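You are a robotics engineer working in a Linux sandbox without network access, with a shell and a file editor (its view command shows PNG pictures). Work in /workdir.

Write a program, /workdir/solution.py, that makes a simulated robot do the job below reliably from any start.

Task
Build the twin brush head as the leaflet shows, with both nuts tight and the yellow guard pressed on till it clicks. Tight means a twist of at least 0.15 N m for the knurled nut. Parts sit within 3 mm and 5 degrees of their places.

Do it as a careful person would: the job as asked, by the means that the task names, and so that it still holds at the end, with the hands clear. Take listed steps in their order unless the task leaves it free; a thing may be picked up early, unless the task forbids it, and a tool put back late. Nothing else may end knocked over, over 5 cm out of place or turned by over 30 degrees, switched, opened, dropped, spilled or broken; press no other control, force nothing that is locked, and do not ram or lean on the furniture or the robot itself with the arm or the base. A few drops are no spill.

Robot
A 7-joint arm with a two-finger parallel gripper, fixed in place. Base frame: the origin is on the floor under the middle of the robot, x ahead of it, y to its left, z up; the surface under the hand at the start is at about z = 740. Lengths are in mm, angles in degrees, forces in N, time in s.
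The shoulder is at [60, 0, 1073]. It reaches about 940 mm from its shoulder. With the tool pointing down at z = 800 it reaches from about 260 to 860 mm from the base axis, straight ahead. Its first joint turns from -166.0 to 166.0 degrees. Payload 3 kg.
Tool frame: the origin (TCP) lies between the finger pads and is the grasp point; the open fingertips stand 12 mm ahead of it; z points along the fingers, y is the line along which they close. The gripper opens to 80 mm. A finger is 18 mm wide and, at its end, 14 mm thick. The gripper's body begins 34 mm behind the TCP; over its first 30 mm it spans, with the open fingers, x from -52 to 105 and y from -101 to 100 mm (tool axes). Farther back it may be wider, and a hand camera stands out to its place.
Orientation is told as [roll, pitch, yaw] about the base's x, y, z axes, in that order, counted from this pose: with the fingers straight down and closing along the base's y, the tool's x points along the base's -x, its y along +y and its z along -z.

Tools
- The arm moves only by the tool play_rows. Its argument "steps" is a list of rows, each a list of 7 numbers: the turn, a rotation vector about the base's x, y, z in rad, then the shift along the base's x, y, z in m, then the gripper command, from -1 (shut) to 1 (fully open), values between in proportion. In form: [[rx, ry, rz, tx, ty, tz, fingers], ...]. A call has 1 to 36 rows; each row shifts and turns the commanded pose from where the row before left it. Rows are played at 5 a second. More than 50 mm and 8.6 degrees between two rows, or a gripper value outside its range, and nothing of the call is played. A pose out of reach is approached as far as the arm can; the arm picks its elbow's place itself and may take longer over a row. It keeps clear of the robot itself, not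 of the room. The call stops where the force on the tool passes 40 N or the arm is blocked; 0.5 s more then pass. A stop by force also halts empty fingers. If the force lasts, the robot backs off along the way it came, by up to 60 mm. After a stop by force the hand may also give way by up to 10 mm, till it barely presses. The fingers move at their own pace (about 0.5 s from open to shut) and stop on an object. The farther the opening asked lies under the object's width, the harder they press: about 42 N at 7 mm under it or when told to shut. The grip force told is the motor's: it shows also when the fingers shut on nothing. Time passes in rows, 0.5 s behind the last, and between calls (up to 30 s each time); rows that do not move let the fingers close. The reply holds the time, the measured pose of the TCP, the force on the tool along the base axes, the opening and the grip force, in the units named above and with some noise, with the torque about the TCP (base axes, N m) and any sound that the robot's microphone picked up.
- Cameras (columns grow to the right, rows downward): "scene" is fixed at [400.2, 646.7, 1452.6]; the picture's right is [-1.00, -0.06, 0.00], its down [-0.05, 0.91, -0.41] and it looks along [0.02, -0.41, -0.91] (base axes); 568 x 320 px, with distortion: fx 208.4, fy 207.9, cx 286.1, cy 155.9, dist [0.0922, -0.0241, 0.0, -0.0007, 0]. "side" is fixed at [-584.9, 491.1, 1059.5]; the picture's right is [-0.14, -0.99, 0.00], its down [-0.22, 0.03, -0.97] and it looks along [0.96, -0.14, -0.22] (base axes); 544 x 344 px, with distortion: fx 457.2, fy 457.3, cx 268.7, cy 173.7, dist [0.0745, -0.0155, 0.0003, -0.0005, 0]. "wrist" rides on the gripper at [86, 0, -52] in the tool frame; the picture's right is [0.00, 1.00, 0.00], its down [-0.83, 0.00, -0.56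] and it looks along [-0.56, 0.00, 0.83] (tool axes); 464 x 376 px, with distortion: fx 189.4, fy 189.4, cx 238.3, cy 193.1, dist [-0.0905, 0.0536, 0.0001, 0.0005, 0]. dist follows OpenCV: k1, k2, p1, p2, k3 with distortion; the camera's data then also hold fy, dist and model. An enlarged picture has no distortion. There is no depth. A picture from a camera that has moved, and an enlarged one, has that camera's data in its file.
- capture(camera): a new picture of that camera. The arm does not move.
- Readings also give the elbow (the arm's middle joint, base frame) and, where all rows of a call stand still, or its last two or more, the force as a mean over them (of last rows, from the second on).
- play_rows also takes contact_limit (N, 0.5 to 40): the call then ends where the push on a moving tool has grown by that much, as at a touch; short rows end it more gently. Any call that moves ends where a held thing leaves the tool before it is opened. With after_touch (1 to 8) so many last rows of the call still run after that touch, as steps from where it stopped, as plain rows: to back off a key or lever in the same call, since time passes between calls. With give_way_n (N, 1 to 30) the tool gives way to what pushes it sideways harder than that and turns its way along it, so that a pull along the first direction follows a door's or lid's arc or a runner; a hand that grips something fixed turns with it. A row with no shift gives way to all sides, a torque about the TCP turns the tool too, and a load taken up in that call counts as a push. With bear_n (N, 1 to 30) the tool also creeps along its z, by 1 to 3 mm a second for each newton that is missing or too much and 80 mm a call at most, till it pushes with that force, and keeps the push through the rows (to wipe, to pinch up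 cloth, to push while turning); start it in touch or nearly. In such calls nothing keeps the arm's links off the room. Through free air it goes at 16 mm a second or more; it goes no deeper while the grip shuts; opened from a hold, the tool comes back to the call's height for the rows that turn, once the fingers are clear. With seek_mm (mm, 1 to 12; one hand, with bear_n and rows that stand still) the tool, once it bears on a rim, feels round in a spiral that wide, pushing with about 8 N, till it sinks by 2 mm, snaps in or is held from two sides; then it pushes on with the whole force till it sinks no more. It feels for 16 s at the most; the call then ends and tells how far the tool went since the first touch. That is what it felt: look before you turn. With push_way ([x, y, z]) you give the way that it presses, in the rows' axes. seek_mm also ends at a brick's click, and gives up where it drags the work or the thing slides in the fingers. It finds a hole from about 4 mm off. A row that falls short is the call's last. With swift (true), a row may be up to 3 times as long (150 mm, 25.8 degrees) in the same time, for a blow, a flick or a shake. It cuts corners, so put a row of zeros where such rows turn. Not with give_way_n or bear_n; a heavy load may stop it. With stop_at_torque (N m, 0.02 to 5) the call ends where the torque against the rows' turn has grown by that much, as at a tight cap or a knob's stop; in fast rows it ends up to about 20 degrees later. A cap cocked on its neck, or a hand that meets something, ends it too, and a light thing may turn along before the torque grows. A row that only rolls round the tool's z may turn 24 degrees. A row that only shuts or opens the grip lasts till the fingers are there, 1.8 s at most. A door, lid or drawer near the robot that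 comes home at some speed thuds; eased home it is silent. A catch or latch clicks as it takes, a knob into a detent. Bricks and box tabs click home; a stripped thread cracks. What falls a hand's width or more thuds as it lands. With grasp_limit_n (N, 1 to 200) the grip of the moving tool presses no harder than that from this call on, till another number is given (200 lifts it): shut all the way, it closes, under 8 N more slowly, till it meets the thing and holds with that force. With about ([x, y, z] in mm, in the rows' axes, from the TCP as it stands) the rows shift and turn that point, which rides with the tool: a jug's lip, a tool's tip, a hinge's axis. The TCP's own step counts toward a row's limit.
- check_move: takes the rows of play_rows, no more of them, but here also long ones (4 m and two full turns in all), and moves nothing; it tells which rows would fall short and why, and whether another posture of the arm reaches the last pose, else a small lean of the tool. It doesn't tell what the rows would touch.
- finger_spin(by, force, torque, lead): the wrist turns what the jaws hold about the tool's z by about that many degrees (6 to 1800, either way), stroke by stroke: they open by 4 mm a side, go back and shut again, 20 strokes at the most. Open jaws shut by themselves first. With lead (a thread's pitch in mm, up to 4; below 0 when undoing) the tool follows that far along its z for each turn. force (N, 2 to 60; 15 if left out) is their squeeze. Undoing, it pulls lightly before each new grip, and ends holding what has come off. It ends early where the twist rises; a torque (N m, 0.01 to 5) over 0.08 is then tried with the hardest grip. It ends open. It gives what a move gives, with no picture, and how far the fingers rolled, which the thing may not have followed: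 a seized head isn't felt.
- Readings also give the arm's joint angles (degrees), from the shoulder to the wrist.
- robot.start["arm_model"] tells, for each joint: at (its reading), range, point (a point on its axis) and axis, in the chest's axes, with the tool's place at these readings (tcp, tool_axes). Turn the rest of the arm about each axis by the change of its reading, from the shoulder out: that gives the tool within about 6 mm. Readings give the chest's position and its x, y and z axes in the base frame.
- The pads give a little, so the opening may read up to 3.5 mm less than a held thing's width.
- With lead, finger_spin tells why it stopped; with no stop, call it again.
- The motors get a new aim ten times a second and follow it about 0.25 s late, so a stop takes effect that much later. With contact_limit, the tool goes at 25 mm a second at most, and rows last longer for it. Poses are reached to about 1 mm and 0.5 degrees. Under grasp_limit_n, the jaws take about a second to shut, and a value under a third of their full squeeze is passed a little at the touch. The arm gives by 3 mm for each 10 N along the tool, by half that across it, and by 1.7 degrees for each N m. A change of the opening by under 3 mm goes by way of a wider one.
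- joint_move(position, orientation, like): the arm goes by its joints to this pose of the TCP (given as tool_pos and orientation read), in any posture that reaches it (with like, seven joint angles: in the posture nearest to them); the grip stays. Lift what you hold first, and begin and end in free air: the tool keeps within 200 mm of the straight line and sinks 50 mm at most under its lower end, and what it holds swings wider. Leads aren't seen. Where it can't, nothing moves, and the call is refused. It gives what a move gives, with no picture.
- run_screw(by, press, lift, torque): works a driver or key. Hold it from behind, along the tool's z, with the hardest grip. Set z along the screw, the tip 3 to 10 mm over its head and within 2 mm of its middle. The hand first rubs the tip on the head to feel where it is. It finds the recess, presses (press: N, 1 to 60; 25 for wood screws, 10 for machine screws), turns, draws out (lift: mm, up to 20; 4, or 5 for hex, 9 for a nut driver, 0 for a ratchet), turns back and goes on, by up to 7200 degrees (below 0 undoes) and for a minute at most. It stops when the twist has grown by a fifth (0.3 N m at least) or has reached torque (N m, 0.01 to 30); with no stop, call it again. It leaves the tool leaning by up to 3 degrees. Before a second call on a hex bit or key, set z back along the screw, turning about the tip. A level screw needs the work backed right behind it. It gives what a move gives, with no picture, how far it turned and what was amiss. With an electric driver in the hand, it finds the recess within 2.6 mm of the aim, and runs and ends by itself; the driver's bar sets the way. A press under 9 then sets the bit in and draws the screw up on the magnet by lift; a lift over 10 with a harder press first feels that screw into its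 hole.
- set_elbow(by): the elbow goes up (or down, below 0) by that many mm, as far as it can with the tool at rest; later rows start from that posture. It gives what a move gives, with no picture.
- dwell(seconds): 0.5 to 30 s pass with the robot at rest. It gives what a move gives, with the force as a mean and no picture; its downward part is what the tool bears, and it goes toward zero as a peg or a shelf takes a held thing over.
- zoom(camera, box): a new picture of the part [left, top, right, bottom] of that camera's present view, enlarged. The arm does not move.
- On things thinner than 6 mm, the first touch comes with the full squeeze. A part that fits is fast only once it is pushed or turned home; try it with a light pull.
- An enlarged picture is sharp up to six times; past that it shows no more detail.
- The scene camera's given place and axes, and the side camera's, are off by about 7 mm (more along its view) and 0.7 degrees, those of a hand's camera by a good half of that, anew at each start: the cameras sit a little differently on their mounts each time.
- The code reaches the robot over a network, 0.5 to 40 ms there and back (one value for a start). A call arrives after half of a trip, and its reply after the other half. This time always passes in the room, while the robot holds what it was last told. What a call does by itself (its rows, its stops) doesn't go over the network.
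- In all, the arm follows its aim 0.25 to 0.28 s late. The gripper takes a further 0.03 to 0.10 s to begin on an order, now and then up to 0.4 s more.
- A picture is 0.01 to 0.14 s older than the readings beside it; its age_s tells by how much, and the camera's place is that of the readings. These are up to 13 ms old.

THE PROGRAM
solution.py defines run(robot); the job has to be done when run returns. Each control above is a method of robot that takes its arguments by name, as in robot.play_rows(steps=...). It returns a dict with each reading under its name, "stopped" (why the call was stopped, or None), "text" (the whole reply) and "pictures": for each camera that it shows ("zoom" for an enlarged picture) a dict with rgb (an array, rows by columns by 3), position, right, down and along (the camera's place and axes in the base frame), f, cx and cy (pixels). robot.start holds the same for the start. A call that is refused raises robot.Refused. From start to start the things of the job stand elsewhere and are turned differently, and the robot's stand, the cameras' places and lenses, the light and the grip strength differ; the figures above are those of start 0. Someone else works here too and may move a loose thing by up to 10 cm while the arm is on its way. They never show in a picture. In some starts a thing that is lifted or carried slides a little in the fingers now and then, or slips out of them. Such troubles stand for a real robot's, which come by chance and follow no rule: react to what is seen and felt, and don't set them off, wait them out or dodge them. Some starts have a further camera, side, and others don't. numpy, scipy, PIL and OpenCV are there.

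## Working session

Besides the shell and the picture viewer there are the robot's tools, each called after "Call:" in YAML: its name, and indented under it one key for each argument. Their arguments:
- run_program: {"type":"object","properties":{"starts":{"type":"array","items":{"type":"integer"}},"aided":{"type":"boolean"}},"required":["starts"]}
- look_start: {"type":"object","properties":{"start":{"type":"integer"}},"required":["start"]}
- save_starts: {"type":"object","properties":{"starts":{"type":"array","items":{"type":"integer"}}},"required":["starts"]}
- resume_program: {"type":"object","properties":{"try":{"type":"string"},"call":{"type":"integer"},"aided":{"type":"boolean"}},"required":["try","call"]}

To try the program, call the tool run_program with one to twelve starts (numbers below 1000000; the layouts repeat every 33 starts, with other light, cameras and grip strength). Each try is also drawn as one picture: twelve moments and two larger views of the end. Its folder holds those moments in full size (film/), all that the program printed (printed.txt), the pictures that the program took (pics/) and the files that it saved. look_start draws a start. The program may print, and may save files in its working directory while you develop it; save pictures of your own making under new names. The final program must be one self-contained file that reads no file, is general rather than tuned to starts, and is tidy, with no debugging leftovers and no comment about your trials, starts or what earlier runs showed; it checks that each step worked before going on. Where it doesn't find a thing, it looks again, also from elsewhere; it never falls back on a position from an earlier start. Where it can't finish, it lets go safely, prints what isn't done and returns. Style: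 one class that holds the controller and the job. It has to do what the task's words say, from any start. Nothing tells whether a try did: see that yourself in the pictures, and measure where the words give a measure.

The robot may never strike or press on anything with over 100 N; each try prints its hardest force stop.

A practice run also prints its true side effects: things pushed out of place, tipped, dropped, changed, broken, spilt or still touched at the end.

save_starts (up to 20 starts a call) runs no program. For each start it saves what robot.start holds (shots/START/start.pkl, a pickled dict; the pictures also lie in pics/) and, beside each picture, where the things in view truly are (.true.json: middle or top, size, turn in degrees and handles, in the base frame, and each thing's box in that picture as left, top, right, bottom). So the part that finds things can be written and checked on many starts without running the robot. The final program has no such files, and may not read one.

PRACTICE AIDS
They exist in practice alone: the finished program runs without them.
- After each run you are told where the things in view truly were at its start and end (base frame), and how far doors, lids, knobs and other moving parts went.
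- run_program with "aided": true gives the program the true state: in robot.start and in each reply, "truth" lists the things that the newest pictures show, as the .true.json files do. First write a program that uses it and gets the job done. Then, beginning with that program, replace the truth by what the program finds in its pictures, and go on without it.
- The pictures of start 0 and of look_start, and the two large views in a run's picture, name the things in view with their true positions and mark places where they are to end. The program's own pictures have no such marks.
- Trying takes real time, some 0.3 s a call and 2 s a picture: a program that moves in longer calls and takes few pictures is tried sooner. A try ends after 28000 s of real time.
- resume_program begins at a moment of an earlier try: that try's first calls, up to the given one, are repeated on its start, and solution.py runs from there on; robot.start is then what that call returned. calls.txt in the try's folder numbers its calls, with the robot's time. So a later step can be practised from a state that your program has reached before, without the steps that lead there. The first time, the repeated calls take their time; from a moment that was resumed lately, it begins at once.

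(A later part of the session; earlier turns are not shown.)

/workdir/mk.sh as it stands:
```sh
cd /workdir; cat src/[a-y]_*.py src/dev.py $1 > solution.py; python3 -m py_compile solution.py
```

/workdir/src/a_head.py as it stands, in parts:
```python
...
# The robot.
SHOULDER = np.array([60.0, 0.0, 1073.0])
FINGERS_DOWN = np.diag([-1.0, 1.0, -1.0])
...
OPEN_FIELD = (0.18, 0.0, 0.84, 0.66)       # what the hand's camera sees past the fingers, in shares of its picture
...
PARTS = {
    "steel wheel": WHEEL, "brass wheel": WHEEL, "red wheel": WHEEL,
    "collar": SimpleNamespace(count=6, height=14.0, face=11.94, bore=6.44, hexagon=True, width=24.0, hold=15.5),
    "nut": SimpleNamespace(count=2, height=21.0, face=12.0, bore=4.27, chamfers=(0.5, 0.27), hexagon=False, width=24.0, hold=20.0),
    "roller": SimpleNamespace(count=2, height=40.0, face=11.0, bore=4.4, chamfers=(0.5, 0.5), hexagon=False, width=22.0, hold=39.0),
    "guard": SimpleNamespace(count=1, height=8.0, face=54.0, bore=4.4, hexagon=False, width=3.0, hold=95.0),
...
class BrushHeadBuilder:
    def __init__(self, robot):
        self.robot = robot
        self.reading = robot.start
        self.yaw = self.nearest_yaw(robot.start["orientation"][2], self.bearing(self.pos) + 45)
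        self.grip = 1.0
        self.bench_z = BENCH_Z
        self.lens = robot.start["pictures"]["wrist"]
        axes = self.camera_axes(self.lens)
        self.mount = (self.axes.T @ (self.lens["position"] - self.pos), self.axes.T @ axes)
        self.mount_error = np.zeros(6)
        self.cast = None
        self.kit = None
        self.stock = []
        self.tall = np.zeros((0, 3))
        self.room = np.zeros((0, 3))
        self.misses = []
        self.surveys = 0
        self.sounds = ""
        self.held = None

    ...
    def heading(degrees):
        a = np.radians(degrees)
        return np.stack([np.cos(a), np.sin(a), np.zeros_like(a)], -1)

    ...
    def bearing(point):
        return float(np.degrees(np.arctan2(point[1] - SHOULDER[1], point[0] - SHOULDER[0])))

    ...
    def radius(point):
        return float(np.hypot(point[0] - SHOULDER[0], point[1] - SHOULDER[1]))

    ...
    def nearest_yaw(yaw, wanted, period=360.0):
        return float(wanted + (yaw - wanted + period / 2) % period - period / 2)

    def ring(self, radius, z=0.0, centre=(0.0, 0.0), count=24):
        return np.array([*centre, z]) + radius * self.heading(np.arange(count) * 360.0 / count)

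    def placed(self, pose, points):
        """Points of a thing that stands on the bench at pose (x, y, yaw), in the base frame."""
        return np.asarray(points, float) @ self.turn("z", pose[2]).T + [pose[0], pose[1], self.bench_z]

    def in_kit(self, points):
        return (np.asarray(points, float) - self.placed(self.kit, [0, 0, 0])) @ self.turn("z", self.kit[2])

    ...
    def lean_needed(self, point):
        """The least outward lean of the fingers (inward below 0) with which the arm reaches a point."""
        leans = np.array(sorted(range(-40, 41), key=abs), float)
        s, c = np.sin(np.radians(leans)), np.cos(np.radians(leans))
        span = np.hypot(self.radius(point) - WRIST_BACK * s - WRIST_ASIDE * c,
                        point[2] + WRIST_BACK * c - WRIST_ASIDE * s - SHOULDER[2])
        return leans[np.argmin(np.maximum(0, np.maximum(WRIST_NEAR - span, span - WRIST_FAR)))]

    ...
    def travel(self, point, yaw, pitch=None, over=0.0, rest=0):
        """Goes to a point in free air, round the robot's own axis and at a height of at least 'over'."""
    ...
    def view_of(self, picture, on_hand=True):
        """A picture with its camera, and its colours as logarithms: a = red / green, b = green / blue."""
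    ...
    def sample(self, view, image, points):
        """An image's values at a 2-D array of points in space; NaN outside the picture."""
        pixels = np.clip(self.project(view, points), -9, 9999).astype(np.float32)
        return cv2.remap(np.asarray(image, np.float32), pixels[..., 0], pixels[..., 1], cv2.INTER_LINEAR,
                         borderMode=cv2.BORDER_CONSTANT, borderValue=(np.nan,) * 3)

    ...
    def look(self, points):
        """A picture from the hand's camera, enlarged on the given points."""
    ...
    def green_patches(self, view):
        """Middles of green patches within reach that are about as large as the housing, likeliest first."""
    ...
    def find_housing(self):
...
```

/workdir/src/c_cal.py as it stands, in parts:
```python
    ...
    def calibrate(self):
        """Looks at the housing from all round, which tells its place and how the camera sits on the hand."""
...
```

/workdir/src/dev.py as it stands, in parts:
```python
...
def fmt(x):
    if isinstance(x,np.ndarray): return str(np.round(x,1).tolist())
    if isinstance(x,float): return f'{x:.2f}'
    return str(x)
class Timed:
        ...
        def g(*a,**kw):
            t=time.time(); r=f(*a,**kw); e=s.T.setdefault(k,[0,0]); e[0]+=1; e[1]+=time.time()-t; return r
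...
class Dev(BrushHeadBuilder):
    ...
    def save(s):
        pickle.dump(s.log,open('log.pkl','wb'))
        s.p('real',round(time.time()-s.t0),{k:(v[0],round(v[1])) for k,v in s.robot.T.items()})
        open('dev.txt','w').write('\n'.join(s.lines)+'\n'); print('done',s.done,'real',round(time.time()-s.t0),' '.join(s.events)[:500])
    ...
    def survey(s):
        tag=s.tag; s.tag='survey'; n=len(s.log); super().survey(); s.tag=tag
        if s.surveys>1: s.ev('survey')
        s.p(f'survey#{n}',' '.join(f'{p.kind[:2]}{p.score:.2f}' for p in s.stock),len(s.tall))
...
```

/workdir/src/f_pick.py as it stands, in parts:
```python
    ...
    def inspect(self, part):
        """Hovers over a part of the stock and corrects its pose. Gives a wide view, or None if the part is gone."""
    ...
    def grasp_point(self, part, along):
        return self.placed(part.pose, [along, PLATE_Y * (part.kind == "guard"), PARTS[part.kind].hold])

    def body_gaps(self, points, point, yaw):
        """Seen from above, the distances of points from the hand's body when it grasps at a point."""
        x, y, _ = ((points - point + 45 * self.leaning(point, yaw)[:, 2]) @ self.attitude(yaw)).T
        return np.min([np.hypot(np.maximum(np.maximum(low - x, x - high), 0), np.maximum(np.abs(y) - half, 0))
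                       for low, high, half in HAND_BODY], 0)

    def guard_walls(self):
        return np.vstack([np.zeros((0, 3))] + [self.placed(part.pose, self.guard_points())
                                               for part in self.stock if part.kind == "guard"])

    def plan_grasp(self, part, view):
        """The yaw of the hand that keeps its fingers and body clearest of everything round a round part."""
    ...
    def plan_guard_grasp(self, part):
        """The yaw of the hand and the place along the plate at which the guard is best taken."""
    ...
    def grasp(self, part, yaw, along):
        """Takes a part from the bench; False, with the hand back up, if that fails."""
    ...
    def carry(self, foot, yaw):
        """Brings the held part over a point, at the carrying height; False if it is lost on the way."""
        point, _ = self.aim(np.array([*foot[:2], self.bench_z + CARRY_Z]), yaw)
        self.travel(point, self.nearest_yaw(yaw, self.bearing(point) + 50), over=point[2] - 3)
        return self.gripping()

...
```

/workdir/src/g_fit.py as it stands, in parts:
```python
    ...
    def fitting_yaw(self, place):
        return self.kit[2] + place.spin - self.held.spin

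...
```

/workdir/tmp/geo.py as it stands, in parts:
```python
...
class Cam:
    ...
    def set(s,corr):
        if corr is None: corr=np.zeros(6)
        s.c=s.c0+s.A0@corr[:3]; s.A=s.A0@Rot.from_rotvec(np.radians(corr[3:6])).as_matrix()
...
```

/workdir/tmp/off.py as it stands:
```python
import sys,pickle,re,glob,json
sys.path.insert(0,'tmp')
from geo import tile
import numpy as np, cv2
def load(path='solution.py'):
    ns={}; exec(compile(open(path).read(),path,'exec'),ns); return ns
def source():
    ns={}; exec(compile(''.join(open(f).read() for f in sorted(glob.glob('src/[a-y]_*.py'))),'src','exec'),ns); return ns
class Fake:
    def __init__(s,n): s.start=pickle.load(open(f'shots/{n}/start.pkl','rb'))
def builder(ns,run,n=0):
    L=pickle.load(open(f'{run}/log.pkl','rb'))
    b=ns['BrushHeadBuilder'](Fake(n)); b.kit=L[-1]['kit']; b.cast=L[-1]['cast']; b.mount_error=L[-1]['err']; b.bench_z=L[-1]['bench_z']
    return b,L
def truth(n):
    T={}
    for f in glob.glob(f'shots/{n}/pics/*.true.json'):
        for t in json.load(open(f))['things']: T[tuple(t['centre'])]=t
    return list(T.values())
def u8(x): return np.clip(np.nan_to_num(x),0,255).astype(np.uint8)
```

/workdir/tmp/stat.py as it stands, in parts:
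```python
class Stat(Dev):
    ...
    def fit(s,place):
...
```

Call:
run_program:
  starts: [1,3,6,8,9,12]

```text
start 1: the program ran to its end; ended at 709 s after 483 calls; force stops 0; side effects: none; picture: runs/016_start1/film.png
truly, at the start (base frame, mm): steel wire wheel middle [285.0, 608.0, 747.0], turned -125.0 degrees; spacer collar middle [433.0, 270.0, 747.0], turned 170.0 degrees; steel wire wheel middle [133.0, 617.0, 747.0], turned -97.0 degrees; spacer collar middle [559.0, 524.0, 747.0], turned -17.0 degrees; brass wire wheel middle [221.0, 459.0, 747.0], turned 122.0 degrees; spacer collar middle [460.0, 152.0, 747.0], turned 120.0 degrees; brass wire wheel middle [278.0, 777.0, 747.0], turned -168.0 degrees; spacer collar middle [525.0, 329.0, 747.0], turned -76.0 degrees; red nylon wheel middle [110.0, 487.0, 747.0], turned 132.0 degrees; spacer collar middle [544.0, 66.0, 747.0], turned -33.0 degrees; red nylon wheel middle [227.0, 676.0, 747.0], turned 72.0 degrees; spacer collar middle [805.0, 437.0, 747.0], turned -112.0 degrees; guide roller middle [562.0, 236.0, 760.0], turned 111.0 degrees; guide roller middle [535.0, 272.0, 760.0], turned 55.0 degrees; knurled nut middle [505.0, 112.0, 750.0], turned -73.0 degrees; knurled nut middle [337.0, 314.0, 750.0], turned 19.0 degrees
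truly, at the end (base frame, mm): steel wire wheel middle [400.0, 456.0, 790.0], turned -105.0 degrees; spacer collar middle [435.0, 421.0, 818.0], turned -105.0 degrees; steel wire wheel middle [434.0, 421.0, 804.0], turned -105.0 degrees; spacer collar middle [400.0, 456.0, 860.0], turned 15.0 degrees; brass wire wheel middle [400.0, 455.0, 818.0], turned 135.0 degrees; spacer collar middle [400.0, 456.0, 804.0], turned 75.0 degrees; brass wire wheel middle [434.0, 421.0, 832.0], turned -165.0 degrees; spacer collar middle [435.0, 421.0, 846.0], turned 15.0 degrees; red nylon wheel middle [400.0, 456.0, 846.0], turned 135.0 degrees; spacer collar middle [434.0, 421.0, 790.0], turned 74.0 degrees; red nylon wheel middle [435.0, 421.0, 860.0], turned 75.0 degrees; spacer collar middle [400.0, 456.0, 832.0], turned -46.0 degrees; guide roller middle [368.0, 413.0, 800.0], turned 66.0 degrees; guide roller middle [393.0, 390.0, 800.0], turned 8.0 degrees; knurled nut middle [400.0, 456.0, 886.0], turned -4.0 degrees; knurled nut middle [435.0, 421.0, 886.0], turned 60.0 degrees
done 17 real 921 nograsp:col@264 survey@298 setdown:col@327 setdown:bra@382 lost:col@457 nograsp:col@460 survey@498 heard:snap@704

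start 3: the program ran to its end; ended at 779 s after 516 calls; force stops 0; side effects: none; picture: runs/016_start3/film.png
truly, at the start (base frame, mm): steel wire wheel middle [179.0, 551.0, 747.0], turned 159.0 degrees; spacer collar middle [363.0, 283.0, 747.0], turned -7.0 degrees; steel wire wheel middle [73.0, 477.0, 747.0], turned 102.0 degrees; spacer collar middle [317.0, 318.0, 747.0], turned 132.0 degrees; brass wire wheel middle [212.0, 404.0, 747.0], turned 125.0 degrees; spacer collar middle [744.0, 432.0, 747.0], turned 140.0 degrees; brass wire wheel middle [86.0, 631.0, 747.0], turned -58.0 degrees; spacer collar middle [373.0, 331.0, 747.0], turned 57.0 degrees; red nylon wheel middle [99.0, 349.0, 747.0], turned -118.0 degrees; spacer collar middle [424.0, 309.0, 747.0], turned 116.0 degrees; red nylon wheel middle [341.0, 658.0, 747.0], turned -163.0 degrees; spacer collar middle [478.0, 623.0, 747.0], turned -125.0 degrees; guide roller middle [427.0, 599.0, 760.0], turned -119.0 degrees; guide roller middle [553.0, 599.0, 760.0], turned 71.0 degrees; knurled nut middle [633.0, 658.0, 750.0], turned 168.0 degrees; knurled nut middle [438.0, 359.0, 750.0], turned -44.0 degrees
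truly, at the end (base frame, mm): steel wire wheel middle [360.0, 505.0, 790.0], turned -120.0 degrees; spacer collar middle [409.0, 505.0, 846.0], turned 120.0 degrees; steel wire wheel middle [409.0, 505.0, 804.0], turned -179.0 degrees; spacer collar middle [409.0, 505.0, 790.0], turned -120.0 degrees; brass wire wheel middle [409.0, 505.0, 832.0], turned -180.0 degrees; spacer collar middle [361.0, 505.0, 860.0], turned 120.0 degrees; brass wire wheel middle [361.0, 505.0, 818.0], turned 0.0 degrees; spacer collar middle [360.0, 505.0, 804.0], turned 180.0 degrees; red nylon wheel middle [360.0, 505.0, 846.0], turned -180.0 degrees; spacer collar middle [410.0, 505.0, 818.0], turned -60.0 degrees; red nylon wheel middle [409.0, 505.0, 860.0], turned -120.0 degrees; spacer collar middle [361.0, 505.0, 832.0], turned -59.0 degrees; guide roller middle [368.0, 453.0, 800.0], turned 107.0 degrees; guide roller middle [402.0, 453.0, 800.0], turned 100.0 degrees; knurled nut middle [633.0, 658.0, 750.0], turned 168.0 degrees; knurled nut middle [361.0, 505.0, 886.0], turned 63.0 degrees
done 16 real 955 lost:ste@175 nograsp:ste@178 survey@211 slid:col@440 setdown:gua@563 STOP: the arm was blocked (forearm @590 nograsp:nut@591 survey@629 STOP: the arm was blocked (forearm @651 nograsp:nut@652 survey@688 skip:nut@688 heard:snap@774

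start 6: the program ran to its end; ended at 639 s after 436 calls; force stops 0; side effects: none; picture: runs/016_start6/film.png
truly, at the start (base frame, mm): steel wire wheel middle [370.0, -171.0, 747.0], turned -45.0 degrees; spacer collar middle [460.0, -497.0, 747.0], turned -92.0 degrees; steel wire wheel middle [772.0, -234.0, 747.0], turned -53.0 degrees; spacer collar middle [341.0, -551.0, 747.0], turned 125.0 degrees; brass wire wheel middle [596.0, -239.0, 747.0], turned -52.0 degrees; spacer collar middle [206.0, -286.0, 747.0], turned -171.0 degrees; brass wire wheel middle [487.0, -23.0, 747.0], turned -121.0 degrees; spacer collar middle [168.0, -449.0, 747.0], turned -157.0 degrees; red nylon wheel middle [664.0, -130.0, 747.0], turned -31.0 degrees; spacer collar middle [524.0, -396.0, 747.0], turned 44.0 degrees; red nylon wheel middle [297.0, -400.0, 747.0], turned -80.0 degrees; spacer collar middle [117.0, -484.0, 747.0], turned -178.0 degrees; guide roller middle [251.0, -494.0, 760.0], turned -24.0 degrees; guide roller middle [218.0, -521.0, 760.0], turned 130.0 degrees; knurled nut middle [322.0, -296.0, 750.0], turned 125.0 degrees; knurled nut middle [217.0, -349.0, 750.0], turned 52.0 degrees
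truly, at the end (base frame, mm): steel wire wheel middle [456.0, -329.0, 790.0], turned -15.0 degrees; spacer collar middle [456.0, -329.0, 832.0], turned -15.0 degrees; steel wire wheel middle [421.0, -364.0, 804.0], turned -16.0 degrees; spacer collar middle [455.0, -329.0, 860.0], turned 165.0 degrees; brass wire wheel middle [421.0, -364.0, 832.0], turned -15.0 degrees; spacer collar middle [456.0, -329.0, 804.0], turned -135.0 degrees; brass wire wheel middle [456.0, -329.0, 818.0], turned -135.0 degrees; spacer collar middle [421.0, -364.0, 818.0], turned -75.0 degrees; red nylon wheel middle [421.0, -363.0, 860.0], turned -15.0 degrees; spacer collar middle [421.0, -364.0, 846.0], turned -75.0 degrees; red nylon wheel middle [455.0, -329.0, 846.0], turned -15.0 degrees; spacer collar middle [421.0, -364.0, 790.0], turned -74.0 degrees; guide roller middle [414.0, -298.0, 800.0], turned -54.0 degrees; guide roller middle [390.0, -322.0, 800.0], turned 114.0 degrees; knurled nut middle [456.0, -329.0, 886.0], turned 137.0 degrees; knurled nut middle [421.0, -364.0, 886.0], turned 81.0 degrees
done 17 real 837 STOP: the held thing left the tool;@400 lost:red@400 nograsp:red@402 survey@437 slid:rol@542 setdown:gua@596 heard:snap@634

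start 8: the program ran to its end; ended at 608 s after 418 calls; force stops 0; side effects: none; picture: runs/016_start8/film.png
truly, at the start (base frame, mm): steel wire wheel middle [272.0, 821.0, 747.0], turned 91.0 degrees; spacer collar middle [184.0, 498.0, 747.0], turned 89.0 degrees; steel wire wheel middle [350.0, 346.0, 747.0], turned -61.0 degrees; spacer collar middle [588.0, 347.0, 747.0], turned 14.0 degrees; brass wire wheel middle [94.0, 700.0, 747.0], turned -138.0 degrees; spacer collar middle [626.0, 453.0, 747.0], turned -81.0 degrees; brass wire wheel middle [180.0, 621.0, 747.0], turned -132.0 degrees; spacer collar middle [538.0, 206.0, 747.0], turned -124.0 degrees; red nylon wheel middle [129.0, 814.0, 747.0], turned 136.0 degrees; spacer collar middle [500.0, 453.0, 747.0], turned -141.0 degrees; red nylon wheel middle [378.0, 716.0, 747.0], turned -100.0 degrees; spacer collar middle [318.0, 441.0, 747.0], turned 40.0 degrees; guide roller middle [467.0, 390.0, 760.0], turned 141.0 degrees; guide roller middle [551.0, 441.0, 760.0], turned -92.0 degrees; knurled nut middle [412.0, 214.0, 750.0], turned 39.0 degrees; knurled nut middle [507.0, 308.0, 750.0], turned -154.0 degrees
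truly, at the end (base frame, mm): steel wire wheel middle [363.0, 563.0, 804.0], turned 135.0 degrees; spacer collar middle [364.0, 562.0, 818.0], turned -44.0 degrees; steel wire wheel middle [330.0, 597.0, 790.0], turned -105.0 degrees; spacer collar middle [364.0, 562.0, 790.0], turned 75.0 degrees; brass wire wheel middle [364.0, 562.0, 832.0], turned -105.0 degrees; spacer collar middle [364.0, 563.0, 846.0], turned -45.0 degrees; brass wire wheel middle [329.0, 597.0, 818.0], turned -105.0 degrees; spacer collar middle [329.0, 597.0, 832.0], turned -105.0 degrees; red nylon wheel middle [364.0, 562.0, 860.0], turned 136.0 degrees; spacer collar middle [329.0, 597.0, 860.0], turned -105.0 degrees; red nylon wheel middle [329.0, 597.0, 846.0], turned 15.0 degrees; spacer collar middle [329.0, 597.0, 804.0], turned 75.0 degrees; guide roller middle [298.0, 555.0, 800.0], turned 99.0 degrees; guide roller middle [322.0, 531.0, 800.0], turned -101.0 degrees; knurled nut middle [329.0, 597.0, 886.0], turned 117.0 degrees; knurled nut middle [364.0, 562.0, 886.0], turned -99.0 degrees
done 17 real 741 setdown:ste@172 setdown:red@418 setdown:gua@566 heard:snap@603

start 9: the program ran to its end; ended at 636 s after 419 calls; force stops 0; side effects: none; picture: runs/016_start9/film.png
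truly, at the start (base frame, mm): steel wire wheel middle [211.0, 409.0, 747.0], turned -145.0 degrees; spacer collar middle [323.0, 447.0, 747.0], turned -13.0 degrees; steel wire wheel middle [68.0, 439.0, 747.0], turned 115.0 degrees; spacer collar middle [365.0, 137.0, 747.0], turned -147.0 degrees; brass wire wheel middle [143.0, 548.0, 747.0], turned 39.0 degrees; spacer collar middle [609.0, 313.0, 747.0], turned 31.0 degrees; brass wire wheel middle [354.0, 633.0, 747.0], turned 33.0 degrees; spacer collar middle [637.0, 69.0, 747.0], turned -106.0 degrees; red nylon wheel middle [259.0, 589.0, 747.0], turned 48.0 degrees; spacer collar middle [351.0, 279.0, 747.0], turned 95.0 degrees; red nylon wheel middle [255.0, 300.0, 747.0], turned 56.0 degrees; spacer collar middle [506.0, 222.0, 747.0], turned 1.0 degrees; guide roller middle [789.0, 280.0, 760.0], turned 35.0 degrees; guide roller middle [492.0, 47.0, 760.0], turned -158.0 degrees; knurled nut middle [766.0, 230.0, 750.0], turned 151.0 degrees; knurled nut middle [370.0, 200.0, 750.0], turned 136.0 degrees
truly, at the end (base frame, mm): steel wire wheel middle [400.0, 385.0, 790.0], turned -105.0 degrees; spacer collar middle [434.0, 350.0, 790.0], turned 136.0 degrees; steel wire wheel middle [435.0, 351.0, 804.0], turned 135.0 degrees; spacer collar middle [434.0, 350.0, 818.0], turned 133.0 degrees; brass wire wheel middle [435.0, 350.0, 832.0], turned 75.0 degrees; spacer collar middle [435.0, 350.0, 846.0], turned -165.0 degrees; brass wire wheel middle [400.0, 385.0, 818.0], turned 75.0 degrees; spacer collar middle [400.0, 385.0, 860.0], turned 15.0 degrees; red nylon wheel middle [435.0, 350.0, 860.0], turned 75.0 degrees; spacer collar middle [400.0, 385.0, 804.0], turned 135.0 degrees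; red nylon wheel middle [400.0, 385.0, 846.0], turned -45.0 degrees; spacer collar middle [400.0, 385.0, 832.0], turned 135.0 degrees; guide roller middle [393.0, 319.0, 800.0], turned 24.0 degrees; guide roller middle [368.0, 343.0, 800.0], turned -39.0 degrees; knurled nut middle [435.0, 350.0, 886.0], turned -132.0 degrees; knurled nut middle [400.0, 385.0, 886.0], turned 63.0 degrees
done 17 real 841 lost:col@389 nograsp:col@392 survey@430 heard:snap@631

start 12: the program ran to its end; ended at 739 s after 494 calls; force stops 0; side effects: none; picture: runs/016_start12/film.png
truly, at the start (base frame, mm): steel wire wheel middle [451.0, 357.0, 747.0], turned -157.0 degrees; spacer collar middle [648.0, -146.0, 747.0], turned 116.0 degrees; steel wire wheel middle [662.0, 356.0, 747.0], turned -177.0 degrees; spacer collar middle [660.0, 127.0, 747.0], turned -180.0 degrees; brass wire wheel middle [390.0, 472.0, 747.0], turned 13.0 degrees; spacer collar middle [440.0, -89.0, 747.0], turned 58.0 degrees; brass wire wheel middle [548.0, 474.0, 747.0], turned -103.0 degrees; spacer collar middle [561.0, 34.0, 747.0], turned -21.0 degrees; red nylon wheel middle [348.0, 363.0, 747.0], turned 52.0 degrees; spacer collar middle [412.0, 28.0, 747.0], turned -90.0 degrees; red nylon wheel middle [568.0, 350.0, 747.0], turned 65.0 degrees; spacer collar middle [628.0, 13.0, 747.0], turned -69.0 degrees; guide roller middle [383.0, 78.0, 760.0], turned 67.0 degrees; guide roller middle [417.0, -34.0, 760.0], turned 101.0 degrees; knurled nut middle [578.0, -146.0, 750.0], turned 70.0 degrees; knurled nut middle [570.0, -86.0, 750.0], turned 114.0 degrees
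truly, at the end (base frame, mm): steel wire wheel middle [555.0, 191.0, 804.0], turned 30.0 degrees; spacer collar middle [555.0, 240.0, 860.0], turned -150.0 degrees; steel wire wheel middle [555.0, 240.0, 790.0], turned -90.0 degrees; spacer collar middle [555.0, 190.0, 846.0], turned -90.0 degrees; brass wire wheel middle [555.0, 190.0, 832.0], turned 28.0 degrees; spacer collar middle [555.0, 190.0, 790.0], turned 90.0 degrees; brass wire wheel middle [555.0, 239.0, 818.0], turned -90.0 degrees; spacer collar middle [555.0, 239.0, 832.0], turned 29.0 degrees; red nylon wheel middle [555.0, 190.0, 860.0], turned -30.0 degrees; spacer collar middle [555.0, 239.0, 804.0], turned -31.0 degrees; red nylon wheel middle [555.0, 240.0, 846.0], turned -153.0 degrees; spacer collar middle [555.0, 191.0, 818.0], turned -30.0 degrees; guide roller middle [503.0, 198.0, 800.0], turned -144.0 degrees; guide roller middle [503.0, 232.0, 800.0], turned 58.0 degrees; knurled nut middle [555.0, 239.0, 886.0], turned 165.0 degrees; knurled nut middle [555.0, 190.0, 886.0], turned 169.0 degrees
done 17 real 985 STOP: the held thing left the tool;@94 heard:thud@94 lost:ste@94 lost:ste@94 lost:ste@94 survey@132 slid:col@214 STOP: the held thing left the tool;@440 heard:thud@440 lost:col@440 lost:col@440 lost:col@440 survey@483 nograsp:nut@558 survey@596 heard:snap@734
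```

```bash
cd /workdir && for n in 1 3 6 9 12; do echo "=== $n"; grep -n -B3 -A3 -E "NOT GRIP|STOP:|slid|GRASP FAILED" runs/016_start$n/dev.txt | grep -v -E "^--|release|   foot|## survey|## nograsp|## lost|^[0-9]*-(time|played|stopped|all)" | cut -c1-170; done 2>&1 | head -120; grep -h "^elbow" runs/016*/dev.txt | cut -c1-100
```

```text
=== 1
47-grasp collar [559.1, 525.4, 0.0] r 725 turn 35 along 0.0 t 254.8
48-  fit#49 collar bench q0.99 d [-0.8, -0.2, -0.0] rot [-0.0, -0.0, 21.9] gap 39.7
49-   stop t 262.2 kit [39.1, 161.4, 20.1] o [-0.3, 0.1, 81.2] F [0.6, 0.3, -0.8] gap 39.7 0.1 STOP r 9: F changed by as much as was asked; th
50:  GRASP FAILED t 263.5 kit [40.5, 160.5, 175.9] o [-0.2, 0.1, 81.2] F [-0.5, 0.3, -0.2] gap 39.7 0.1 
53-survey#50 nu1.00 nu0.99 co0.99 ro0.97 re0.95 ro0.91 co0.90 re0.82 co0.67 br0.50 gu1.00 3381
91-mo
92-grasp collar [525.1, 329.4, 0.0] r 570 turn -35 along 0.0 t 448.6
93-  fit#82 collar bench q0.99 d [0.4, -0.3, -0.1] rot [0.0, 0.0, -15.7] gap 39.7
94:  NOT GRIPPING collar t 457.1 kit [153.2, -0.7, 15.2] o [0.1, 0.0, 0.4] F [-0.1, 0.3, -0.4] gap 0.0 31.0 
97:  GRASP FAILED t 459.5 kit [153.4, -2.2, 174.7] o [0.1, -0.1, 0.4] F [-0.5, 0.0, -1.2] gap 40.0 0.1 
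100-survey#83 nu1.00 nu0.99 ro0.97 ro0.96 co0.86 co0.86 re0.80 gu1.00 1258
=== 3
34-== the steel wheel of layer 2 on the right
35-grasp steel wheel [72.9, 476.0, 0.0] r 476 turn 60 along 0.0 t 165.8
36-  fit#36 steel wheel bench q0.84 d [1.1, -0.9, -0.2] rot [0.1, 0.1, 14.3] gap 73.1
37:  NOT GRIPPING steel wheel t 175.1 kit [-313.1, -27.6, 15.7] o [0.0, 0.0, 148.3] F [0.1, -0.3, 0.9] gap 0.1 22.6 
40:  GRASP FAILED t 177.8 kit [-311.5, -27.4, 175.3] o [0.0, -0.1, 148.3] F [0.8, -0.1, 0.4] gap 73.0 0.1 
43-survey#37 st1.00 nu0.99 ro0.99 ro0.96 co0.96 co0.96 co0.96 co0.90 re0.89 br0.86 br0.83 re0.76 nu0.74 gu1.00 2971
94-  fit#79 collar bench q0.92 d [1.0, 0.3, -0.1] rot [-0.0, 0.0, -29.6] gap 40.0
95-  fit#80 collar hand q0.92 d [0.8, -0.1, -0.2] rot [0.2, -0.0, -29.6] gap 22.9
96-  fit#81 collar hand q0.92 d [-0.6, -0.1, 0.1] rot [2.2, -3.4, -29.7] gap 22.9
97:## slid:col
100-  fit#82 collar seat q0.76 d [-0.0, 0.1, 0.1] rot [-0.0, 0.0, -0.3] gap 31.9
135-grasp nut [632.9, 658.0, 0.0] r 872 turn 180 along 0.0 t 580.0
136-  fit#100 nut bench q0.68 d [-0.3, 0.0, 0.0] rot [0.0, -0.0, -0.0] gap 39.6
137-   stop t 589.8 kit [252.6, 159.2, 58.8] o [-0.4, 37.3, -131.4] F [-0.2, 0.1, 0.5] gap 39.6 0.0 STOP r 5: the arm was blocked (forearm on something outside); the
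138:## STOP: the arm was blocked (forearm 
139:  GRASP FAILED t 591.0 kit [253.7, 159.2, 171.9] o [-0.3, 37.2, -131.3] F [-0.3, -0.2, 1.6] gap 39.6 0.1 
142-survey#101 ro0.96 ro0.92 nu0.80 gu1.00 1711
143-grasp nut [632.9, 658.0, 0.0] r 872 turn 175 along 0.0 t 642.1
144-  fit#117 nut bench q0.70 d [-0.4, -0.1, -0.0] rot [0.0, 0.0, 0.0] gap 39.6
145-   stop t 651.2 kit [254.8, 156.0, 68.3] o [-4.1, 37.1, -138.0] F [-0.2, 0.7, 0.6] gap 39.6 0.0 STOP r 3: the arm was blocked (forearm on something outside); the
146:## STOP: the arm was blocked (forearm 
147:  GRASP FAILED t 652.5 kit [254.2, 156.4, 173.5] o [-4.0, 36.9, -137.8] F [-1.1, -1.1, 0.1] gap 39.6 0.1 
150-survey#118 ro0.97 ro0.94 nu0.79 gu1.00 3041
=== 6
90-grasp red wheel [665.0, -130.1, 0.0] r 619 turn 45 along 0.0 t 389.0
91-  fit#69 red wheel bench q1.00 d [-0.5, 0.7, 0.1] rot [-0.0, -0.0, -3.6] gap 72.4
92-   stop t 400.3 kit [-312.0, 6.0, 178.3] o [-0.2, -0.1, 33.2] F [0.2, 0.0, -0.3] gap 0.0 28.3 STOP r 4: the held thing left the tool; the commanded pose is now
93:## STOP: the held thing left the tool;
94:  NOT GRIPPING red wheel t 400.3 kit [-312.0, 6.0, 178.3] o [-0.2, -0.1, 33.2] F [0.2, 0.0, -0.3] gap 0.0 28.3 STOP r 4: the held thing left the tool; the commanded po
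97:  GRASP FAILED t 402.4 kit [-312.0, 6.0, 178.3] o [-0.2, -0.1, 33.2] F [1.4, -0.3, -0.4] gap 73.0 0.1 
100-survey#70 ro1.00 nu0.99 nu0.99 ro0.96 re0.92 gu1.00 2771
126-grasp roller [251.0, -494.1, 0.0] r 530 turn 60 along 0.0 t 527.9
127-  fit#96 roller bench q0.94 d [0.5, -0.2, 0.1] rot [0.0, -0.1, -0.0] gap 38.1
128-  fit#97 roller hand q0.95 d [0.0, -0.0, -2.8] rot [0.2, 2.3, 0.0] gap 20.9
129:## slid:rol
132-  fit#98 roller seat q0.88 d [0.0, 0.8, 0.1] rot [0.1, -0.0, -0.0] gap 30.2
=== 9
79-== the collar of layer 6 on the left
80-grasp collar [636.2, 68.8, 0.0] r 580 turn 135 along 0.0 t 378.2
81-  fit#65 collar bench q0.99 d [0.4, -0.2, 0.1] rot [0.0, -0.1, -8.1] gap 39.8
82:  NOT GRIPPING collar t 389.3 kit [364.8, -56.7, 16.0] o [-0.2, 0.0, 141.7] F [-0.1, -1.2, 0.0] gap 0.0 30.9 
85:  GRASP FAILED t 391.8 kit [366.0, -59.4, 175.0] o [-0.3, 0.0, 141.8] F [-0.2, 0.2, -0.2] gap 39.9 0.0 
88-survey#66 re0.98 co0.97 nu0.96 ro0.93 ro0.89 nu0.84 ro0.24 st0.22 gu1.00 2414
=== 12
4-grasp steel wheel [661.5, 354.8, 0.0] r 698 turn -20 along 0.0 t 82.3
5-  fit#24 steel wheel bench q1.00 d [0.7, 1.1, -0.2] rot [-0.0, 0.1, -7.7] gap 72.9
6-   stop t 93.6 kit [-83.3, 59.5, 179.0] o [0.0, -0.5, 51.8] F [0.4, -0.4, 1.6] gap 0.0 24.5 STOP r 7: the held thing left the tool; the commanded pose is now
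7:## STOP: the held thing left the tool;
8-## heard:thud
9:  NOT GRIPPING steel wheel t 93.6 kit [-83.3, 59.5, 179.0] o [0.0, -0.5, 51.8] F [0.4, -0.4, 1.6] gap 0.0 24.5 STOP r 7: the held thing left the tool; the commanded pos
12:  NOT GRIPPING steel wheel t 93.6 kit [-83.3, 59.5, 179.0] o [0.0, -0.5, 51.8] F [0.4, -0.4, 1.6] gap 0.0 24.5 STOP r 7: the held thing left the tool; the commanded po
15:  NOT GRIPPING steel wheel t 93.6 kit [-83.3, 59.5, 179.0] o [0.0, -0.5, 51.8] F [0.4, -0.4, 1.6] gap 0.0 24.5 STOP r 7: the held thing left the tool; the commanded po
36-grasp collar [411.5, 26.8, 0.0] r 353 turn 45 along 0.0 t 200.1
37-  fit#49 collar bench q0.98 d [1.0, 0.6, -0.1] rot [-0.0, 0.1, -18.7] gap 39.8
38-  fit#50 collar hand q0.99 d [0.6, 0.3, -2.6] rot [0.2, -0.2, -17.2] gap 22.5
39:## slid:col
42-  fit#51 collar seat q0.56 d [-0.2, -0.5, 0.0] rot [0.0, -0.0, -1.2] gap 32.5
99-grasp collar [647.5, -145.2, 0.0] r 605 turn 30 along 0.0 t 427.8
100-  fit#82 collar bench q0.98 d [-0.5, -0.5, -0.1] rot [-0.0, 0.0, -19.6] gap 40.4
101-   stop t 440.2 kit [51.8, 43.8, 177.1] o [0.0, -0.1, 88.4] F [-0.9, 2.1, 0.4] gap 0.1 23.1 STOP r 11: the held thing left the tool; the commanded pose is no
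102:## STOP: the held thing left the tool;
103-## heard:thud
104:  NOT GRIPPING collar t 440.2 kit [51.8, 43.8, 177.1] o [0.0, -0.1, 88.4] F [-0.9, 2.1, 0.4] gap 0.1 23.1 STOP r 11: the held thing left the tool; the commanded pose 
107:  NOT GRIPPING collar t 440.2 kit [51.8, 43.8, 177.1] o [0.0, -0.1, 88.4] F [-0.9, 2.1, 0.4] gap 0.1 23.1 STOP r 11: the held thing left the tool; the commanded pose 
110:  NOT GRIPPING collar t 440.2 kit [51.8, 43.8, 177.1] o [0.0, -0.1, 88.4] F [-0.9, 2.1, 0.4] gap 0.1 23.1 STOP r 11: the held thing left the tool; the commanded pose 
130-== the left nut
131-grasp nut [577.5, -147.2, 0.0] r 538 turn 50 along 0.0 t 552.2
132-  fit#107 nut bench q0.00 d [-3.7, -4.3, 0.0] rot [0.0, 0.0, 0.0] gap 39.5
133:  GRASP FAILED t 557.6 kit [362.3, 22.3, 175.8] o [-0.1, 0.1, 34.0] F [0.0, 1.1, -0.2] gap 39.5 0.1 
136-survey#108 nu1.00 nu0.99 ro0.97 ro0.95 nu0.20 gu1.00 3148
elbow -25.9 -> -3.7 1.3 None time: 448.6
elbow -33.6 -> -11.7 1.3 None time: 286.6
elbow -23.8 -> -13.2 1.1 None time: 609.0
elbow 55.2 -> 37.4 1.2 None time: 80.4
elbow 46.0 -> 46.0 0.8 None time: 109.7
elbow 50.2 -> 23.1 1.4 None time: 233.8
elbow -34.4 -> -13.4 1.3 None time: 456.7
elbow 30.3 -> 5.4 1.4 None time: 83.2
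elbow -30.3 -> -16.5 1.1 None time: 246.6
elbow -30.4 -> -30.4 0.8 None time: 527.9
elbow -27.6 -> -27.6 0.8 None time: 553.8
elbow -33.0 -> -23.0 1.0 None time: 107.2
elbow -42.4 -> -42.4 0.8 None time: 270.4
elbow -23.8 -> -11.7 1.1 None time: 325.0
elbow -21.8 -> -6.4 1.1 None time: 532.1
elbow -24.3 -> -9.2 1.2 None time: 347.9
```

```bash
cd /workdir && python3 - <<'E'
import sys; sys.path.insert(0,'tmp')
from off import *
import glob
ns=source()
t=truth(3); print({k:v for k,v in t[0].items()}); print(set(x['name'] for x in t))
KIT={}
for f in sorted(glob.glob('runs/*/dev.txt')):
    n=int(f.split('start')[1].split('/')[0])
    for l in open(f):
        if l.startswith('cal'):
            KIT[n]=eval(l[4:l.index(']')+1])
print(KIT)
for n in range(20):
    b=ns['BrushHeadBuilder'](Fake(n))
    if n not in KIT:
        for name,p in b.robot.start['pictures'].items():
            v=b.view_of(p,name=='wrist'); g=b.green_patches(v)
            if g: KIT[n]=[*g[0][:2],0]; break
    k=np.array(KIT[n])
    for x in truth(n):
        c=np.array(x['centre']); r=b.radius(c)
        if r>800 or r<300:
            h=b.heading(b.bearing(c)); d=k[:2]-ns['SHOULDER'][:2]
            print(n,x['name'],round(r),'lean',b.lean_needed([*c[:2],757]),'housing along',round(d@h[:2]),'left',round(d@[-h[1],h[0]]))
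E
```

```text
{'name': 'steel wire wheel', 'centre': [179.0, 551.0, 747.0], 'size': [57.0, 58.0, 14.0], 'yaw': 159.0, 'tilt': 0, 'foot_top_z': [740.0, 754.0], 'box': [236, 236, 255, 257]}
{'brass wire wheel', 'steel wire wheel', 'guide roller', 'spacer collar', 'knurled nut', 'red nylon wheel'}
{0: [346.9, 509.1, 315.2], 4: [505.0, 314.6, 270.1], 1: [417.7, 438.7, 315.1], 12: [554.6, 214.6, 269.9], 3: [384.8, 504.9, 0.1], 6: [438.4, -346.7, 225.1], 8: [346.7, 580.4, 315.1], 9: [416.9, 368.1, 315.0]}
1 brass wire wheel 807 lean 6.0 housing along 519 left -226
1 spacer collar 864 lean 30.0 housing along 531 left 197
3 spacer collar 809 lean 7.0 housing along 544 left 253
3 knurled nut 873 lean 37.0 housing along 594 left 87
4 brass wire wheel 850 lean 23.0 housing along 533 left -116
4 spacer collar 252 lean -14.0 housing along 417 left 351
8 steel wire wheel 848 lean 22.0 housing along 634 left -132
8 red nylon wheel 817 lean 10.0 housing along 603 left -237
10 spacer collar 254 lean -14.0 housing along 434 left -186
11 steel wire wheel 813 lean 9.0 housing along 596 left -145
14 steel wire wheel 802 lean 5.0 housing along 577 left -155
16 brass wire wheel 802 lean 5.0 housing along 598 left -168
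17 brass wire wheel 844 lean 20.0 housing along 564 left -243
17 red nylon wheel 815 lean 9.0 housing along 596 left -147
18 brass wire wheel 823 lean 12.0 housing along 573 left -204
```

```bash
cd /workdir && ls runs/016_start3/film; python3 - <<'E'
import pickle,numpy as np
s=pickle.load(open('/workdir/shots/3/start.pkl','rb')); print(s['arm_model']); print(s.keys())
E
grep -n -E "58[0-9]\.|59[0-2]\." runs/016_start3/calls.txt
```

```text
00_0s.png
01_26s.png
02_63s.png
03_96s.png
04_139s.png
05_175s.png
06_260s.png
07_323s.png
08_449s.png
09_555s.png
10_722s.png
11_779s.png
{'at': [16.13, -17.64, 0.84, 144.54, 0.32, 53.1, 16.74], 'range': [[-164.0, 164.0], [-99.0, 99.0], [-164.0, 164.0], [6.0, 174.0], [-164.0, 164.0], [-33.0, 179.0], [-209.0, 119.0]], 'point': [[60.0, 0.0, 0.0], [60.0, 0.0, 0.0], [-32.0, -26.6, 301.1], [43.2, -3.6, 326.1], [384.6, 99.5, 161.5], [384.6, 99.5, 161.5], [468.8, 124.9, 54.5]], 'axis': [[0.0, 0.0, 1.0], [-0.2778, 0.9607, 0.0], [-0.2911, -0.0842, 0.953], [-0.2912, 0.9567, -0.0045], [0.7657, 0.2303, -0.6005], [-0.288, 0.9576, 0.0], [0.0, 0.0, -1.0]], 'slides': [False, False, False, False, False, False, False], 'tcp': [468.8, 124.9, -45.5], 'tool_axes': [[-1.0, 0.0001, 0.0], [0.0001, 1.0, 0.0], [0.0, 0.0, -1.0]]}
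dict_keys(['stopped', 'text', 'time', 'tool_pos', 'orientation', 'force', 'moment', 'finger_gap', 'grip_force', 'joint angles', 'elbow', 'chest position', 'chest axes', 'pictures', 'arm_model'])
383:383 580.0 s play_rows
384:384 580.0 s zoom
385:385 585.2 s play_rows
386:386 587.1 s play_rows
387:387 587.1 s zoom
388:388 588.3 s play_rows
389:389 589.8 s play_rows
390:390 591.0 s play_rows
```

```bash
cd /workdir && cat > tmp/drops.py <<'E'
import random
class Drop(Dev):
    inject=None
    def enlarged(s,box=OPEN_FIELD):
        v=super().enlarged(box); return v
    def gripping(s): return super().gripping()
    def tighten(s,place): return True
    def snap(s,tag,points):
        s.tag=tag; v=s.look(points); s.tag=''; return v
    def truth(s):
        r=s.robot.capture(camera='scene'); T=list(r.get('truth',[]))
        return T
    def play(s,rows,**o):
        if s.inject is not None and s.held is not None and s.inject[0]==s.stage:
            k=s.inject[1]; k=max(0,len(rows)+k) if k<0 else min(len(rows)-1,int(k*len(rows)))
            w=(PARTS[s.held.kind].width+14)/40-1
            rows=[list(r) for r in rows]
            for r in rows[k:]: r[6]=w
            s.grip=w; s.inject=None
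        return super().play(rows,**o)
    stage=None
    def rise(s,rest=0):
        s.stage='rise'; super().rise(rest); s.stage=None
    def go(s):
        rnd=random.Random(int(abs(s.lens['f'])*1000))
        s.find_housing(); s.calibrate(); s.survey()
        places=s.places(); n=rnd.choice([0,3,5,7])
        for place in places[:n]: s.fit(place)
        kinds=['collar','roller','nut','collar','red wheel','roller','nut','red wheel','guard']
        near=rnd.sample(range(8),3)
        for i,kind in enumerate(kinds):
            c=[p for p in s.stock if p.kind==kind and p.score>.5 and abs(s.lean_needed(s.grasp_point(p,0)))<8]
            if not c: continue
            part=c[0]; s.stock=[p for p in s.stock if p is not part]
            view=s.inspect(part)
            if not view: continue
            yaw,along=s.plan_guard_grasp(part) if kind=='guard' else s.plan_grasp(part,view)
            if kind!='guard' and s.body_gaps(s.guard_walls(),s.grasp_point(part,0),yaw).min(initial=99)<10: continue
            s.inject=('carry',-rnd.choice([1,2,3,4])) if i in near else ('rise',rnd.uniform(.2,.9)) if rnd.random()<.5 else ('carry',rnd.uniform(0,.5))
            how=s.inject
            if s.grasp(part,yaw,along):
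                place=rnd.choice([p for p in places if p.kind==kind]); s.stage='carry'
                s.carry(s.placed(s.kit,[*place.xy,0]),s.fitting_yaw(place)); s.stage=None
                s.held=None
            s.inject=None
            s.p('dropped',kind,how,fmt(s.in_kit(part.pose)[:2]))
        s.survey()
        mid=s.placed(s.kit,[0,0,0])
        for turn in (-80,10,100,190):
            yaw=s.nearest_yaw(s.kit[2],s.bearing(mid)+turn,90)
            s.travel(mid-30*s.heading(yaw)+[0,0,215],yaw,rest=3)
            s.snap('housing',s.placed(s.kit,[[x,y,z] for x in(-110,110) for y in(-100,100) for z in (0,40)]+[[0,0,165]]))
        s.travel([*(SHOULDER+330*s.heading(s.bearing(mid)-40))[:2],1150],s.bearing(mid)-40,rest=2)
        T={tuple(t['centre']):t for t in s.seen_truth.values() if 0}
        T=s.final=s.truth()
        s.log[0]['truth']=T; s.log[0]['n']=n
        for t in T:
            c=np.array(t['centre']); k=s.in_kit(c)
            if t.get('tilt',0)>5 and t.get('tilt',0)<175 and c[2]>730 and s.radius(c)<830 and np.abs(k[:2]).max()>70:
                s.p('stray',t['name'],fmt(k),t['tilt'])
                for turn in (-60,45,150):
                    yaw=s.bearing(c)+turn
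                    p=np.array([*c[:2],s.bench_z+195])-20*s.heading(yaw)
                    s.travel(p,yaw,rest=3); s.snap(('stray',t),s.ring(55,c[2],c[:2]))
        s.travel([*(SHOULDER+330*s.heading(s.bearing(mid)-40))[:2],1150],s.bearing(mid)-40,rest=2)
    seen_truth={}
def run(robot):
    b=Drop(robot)
    try: b.go()
    finally: b.save()
E
sh mk.sh tmp/drops.py
```

```text
(no output)
```

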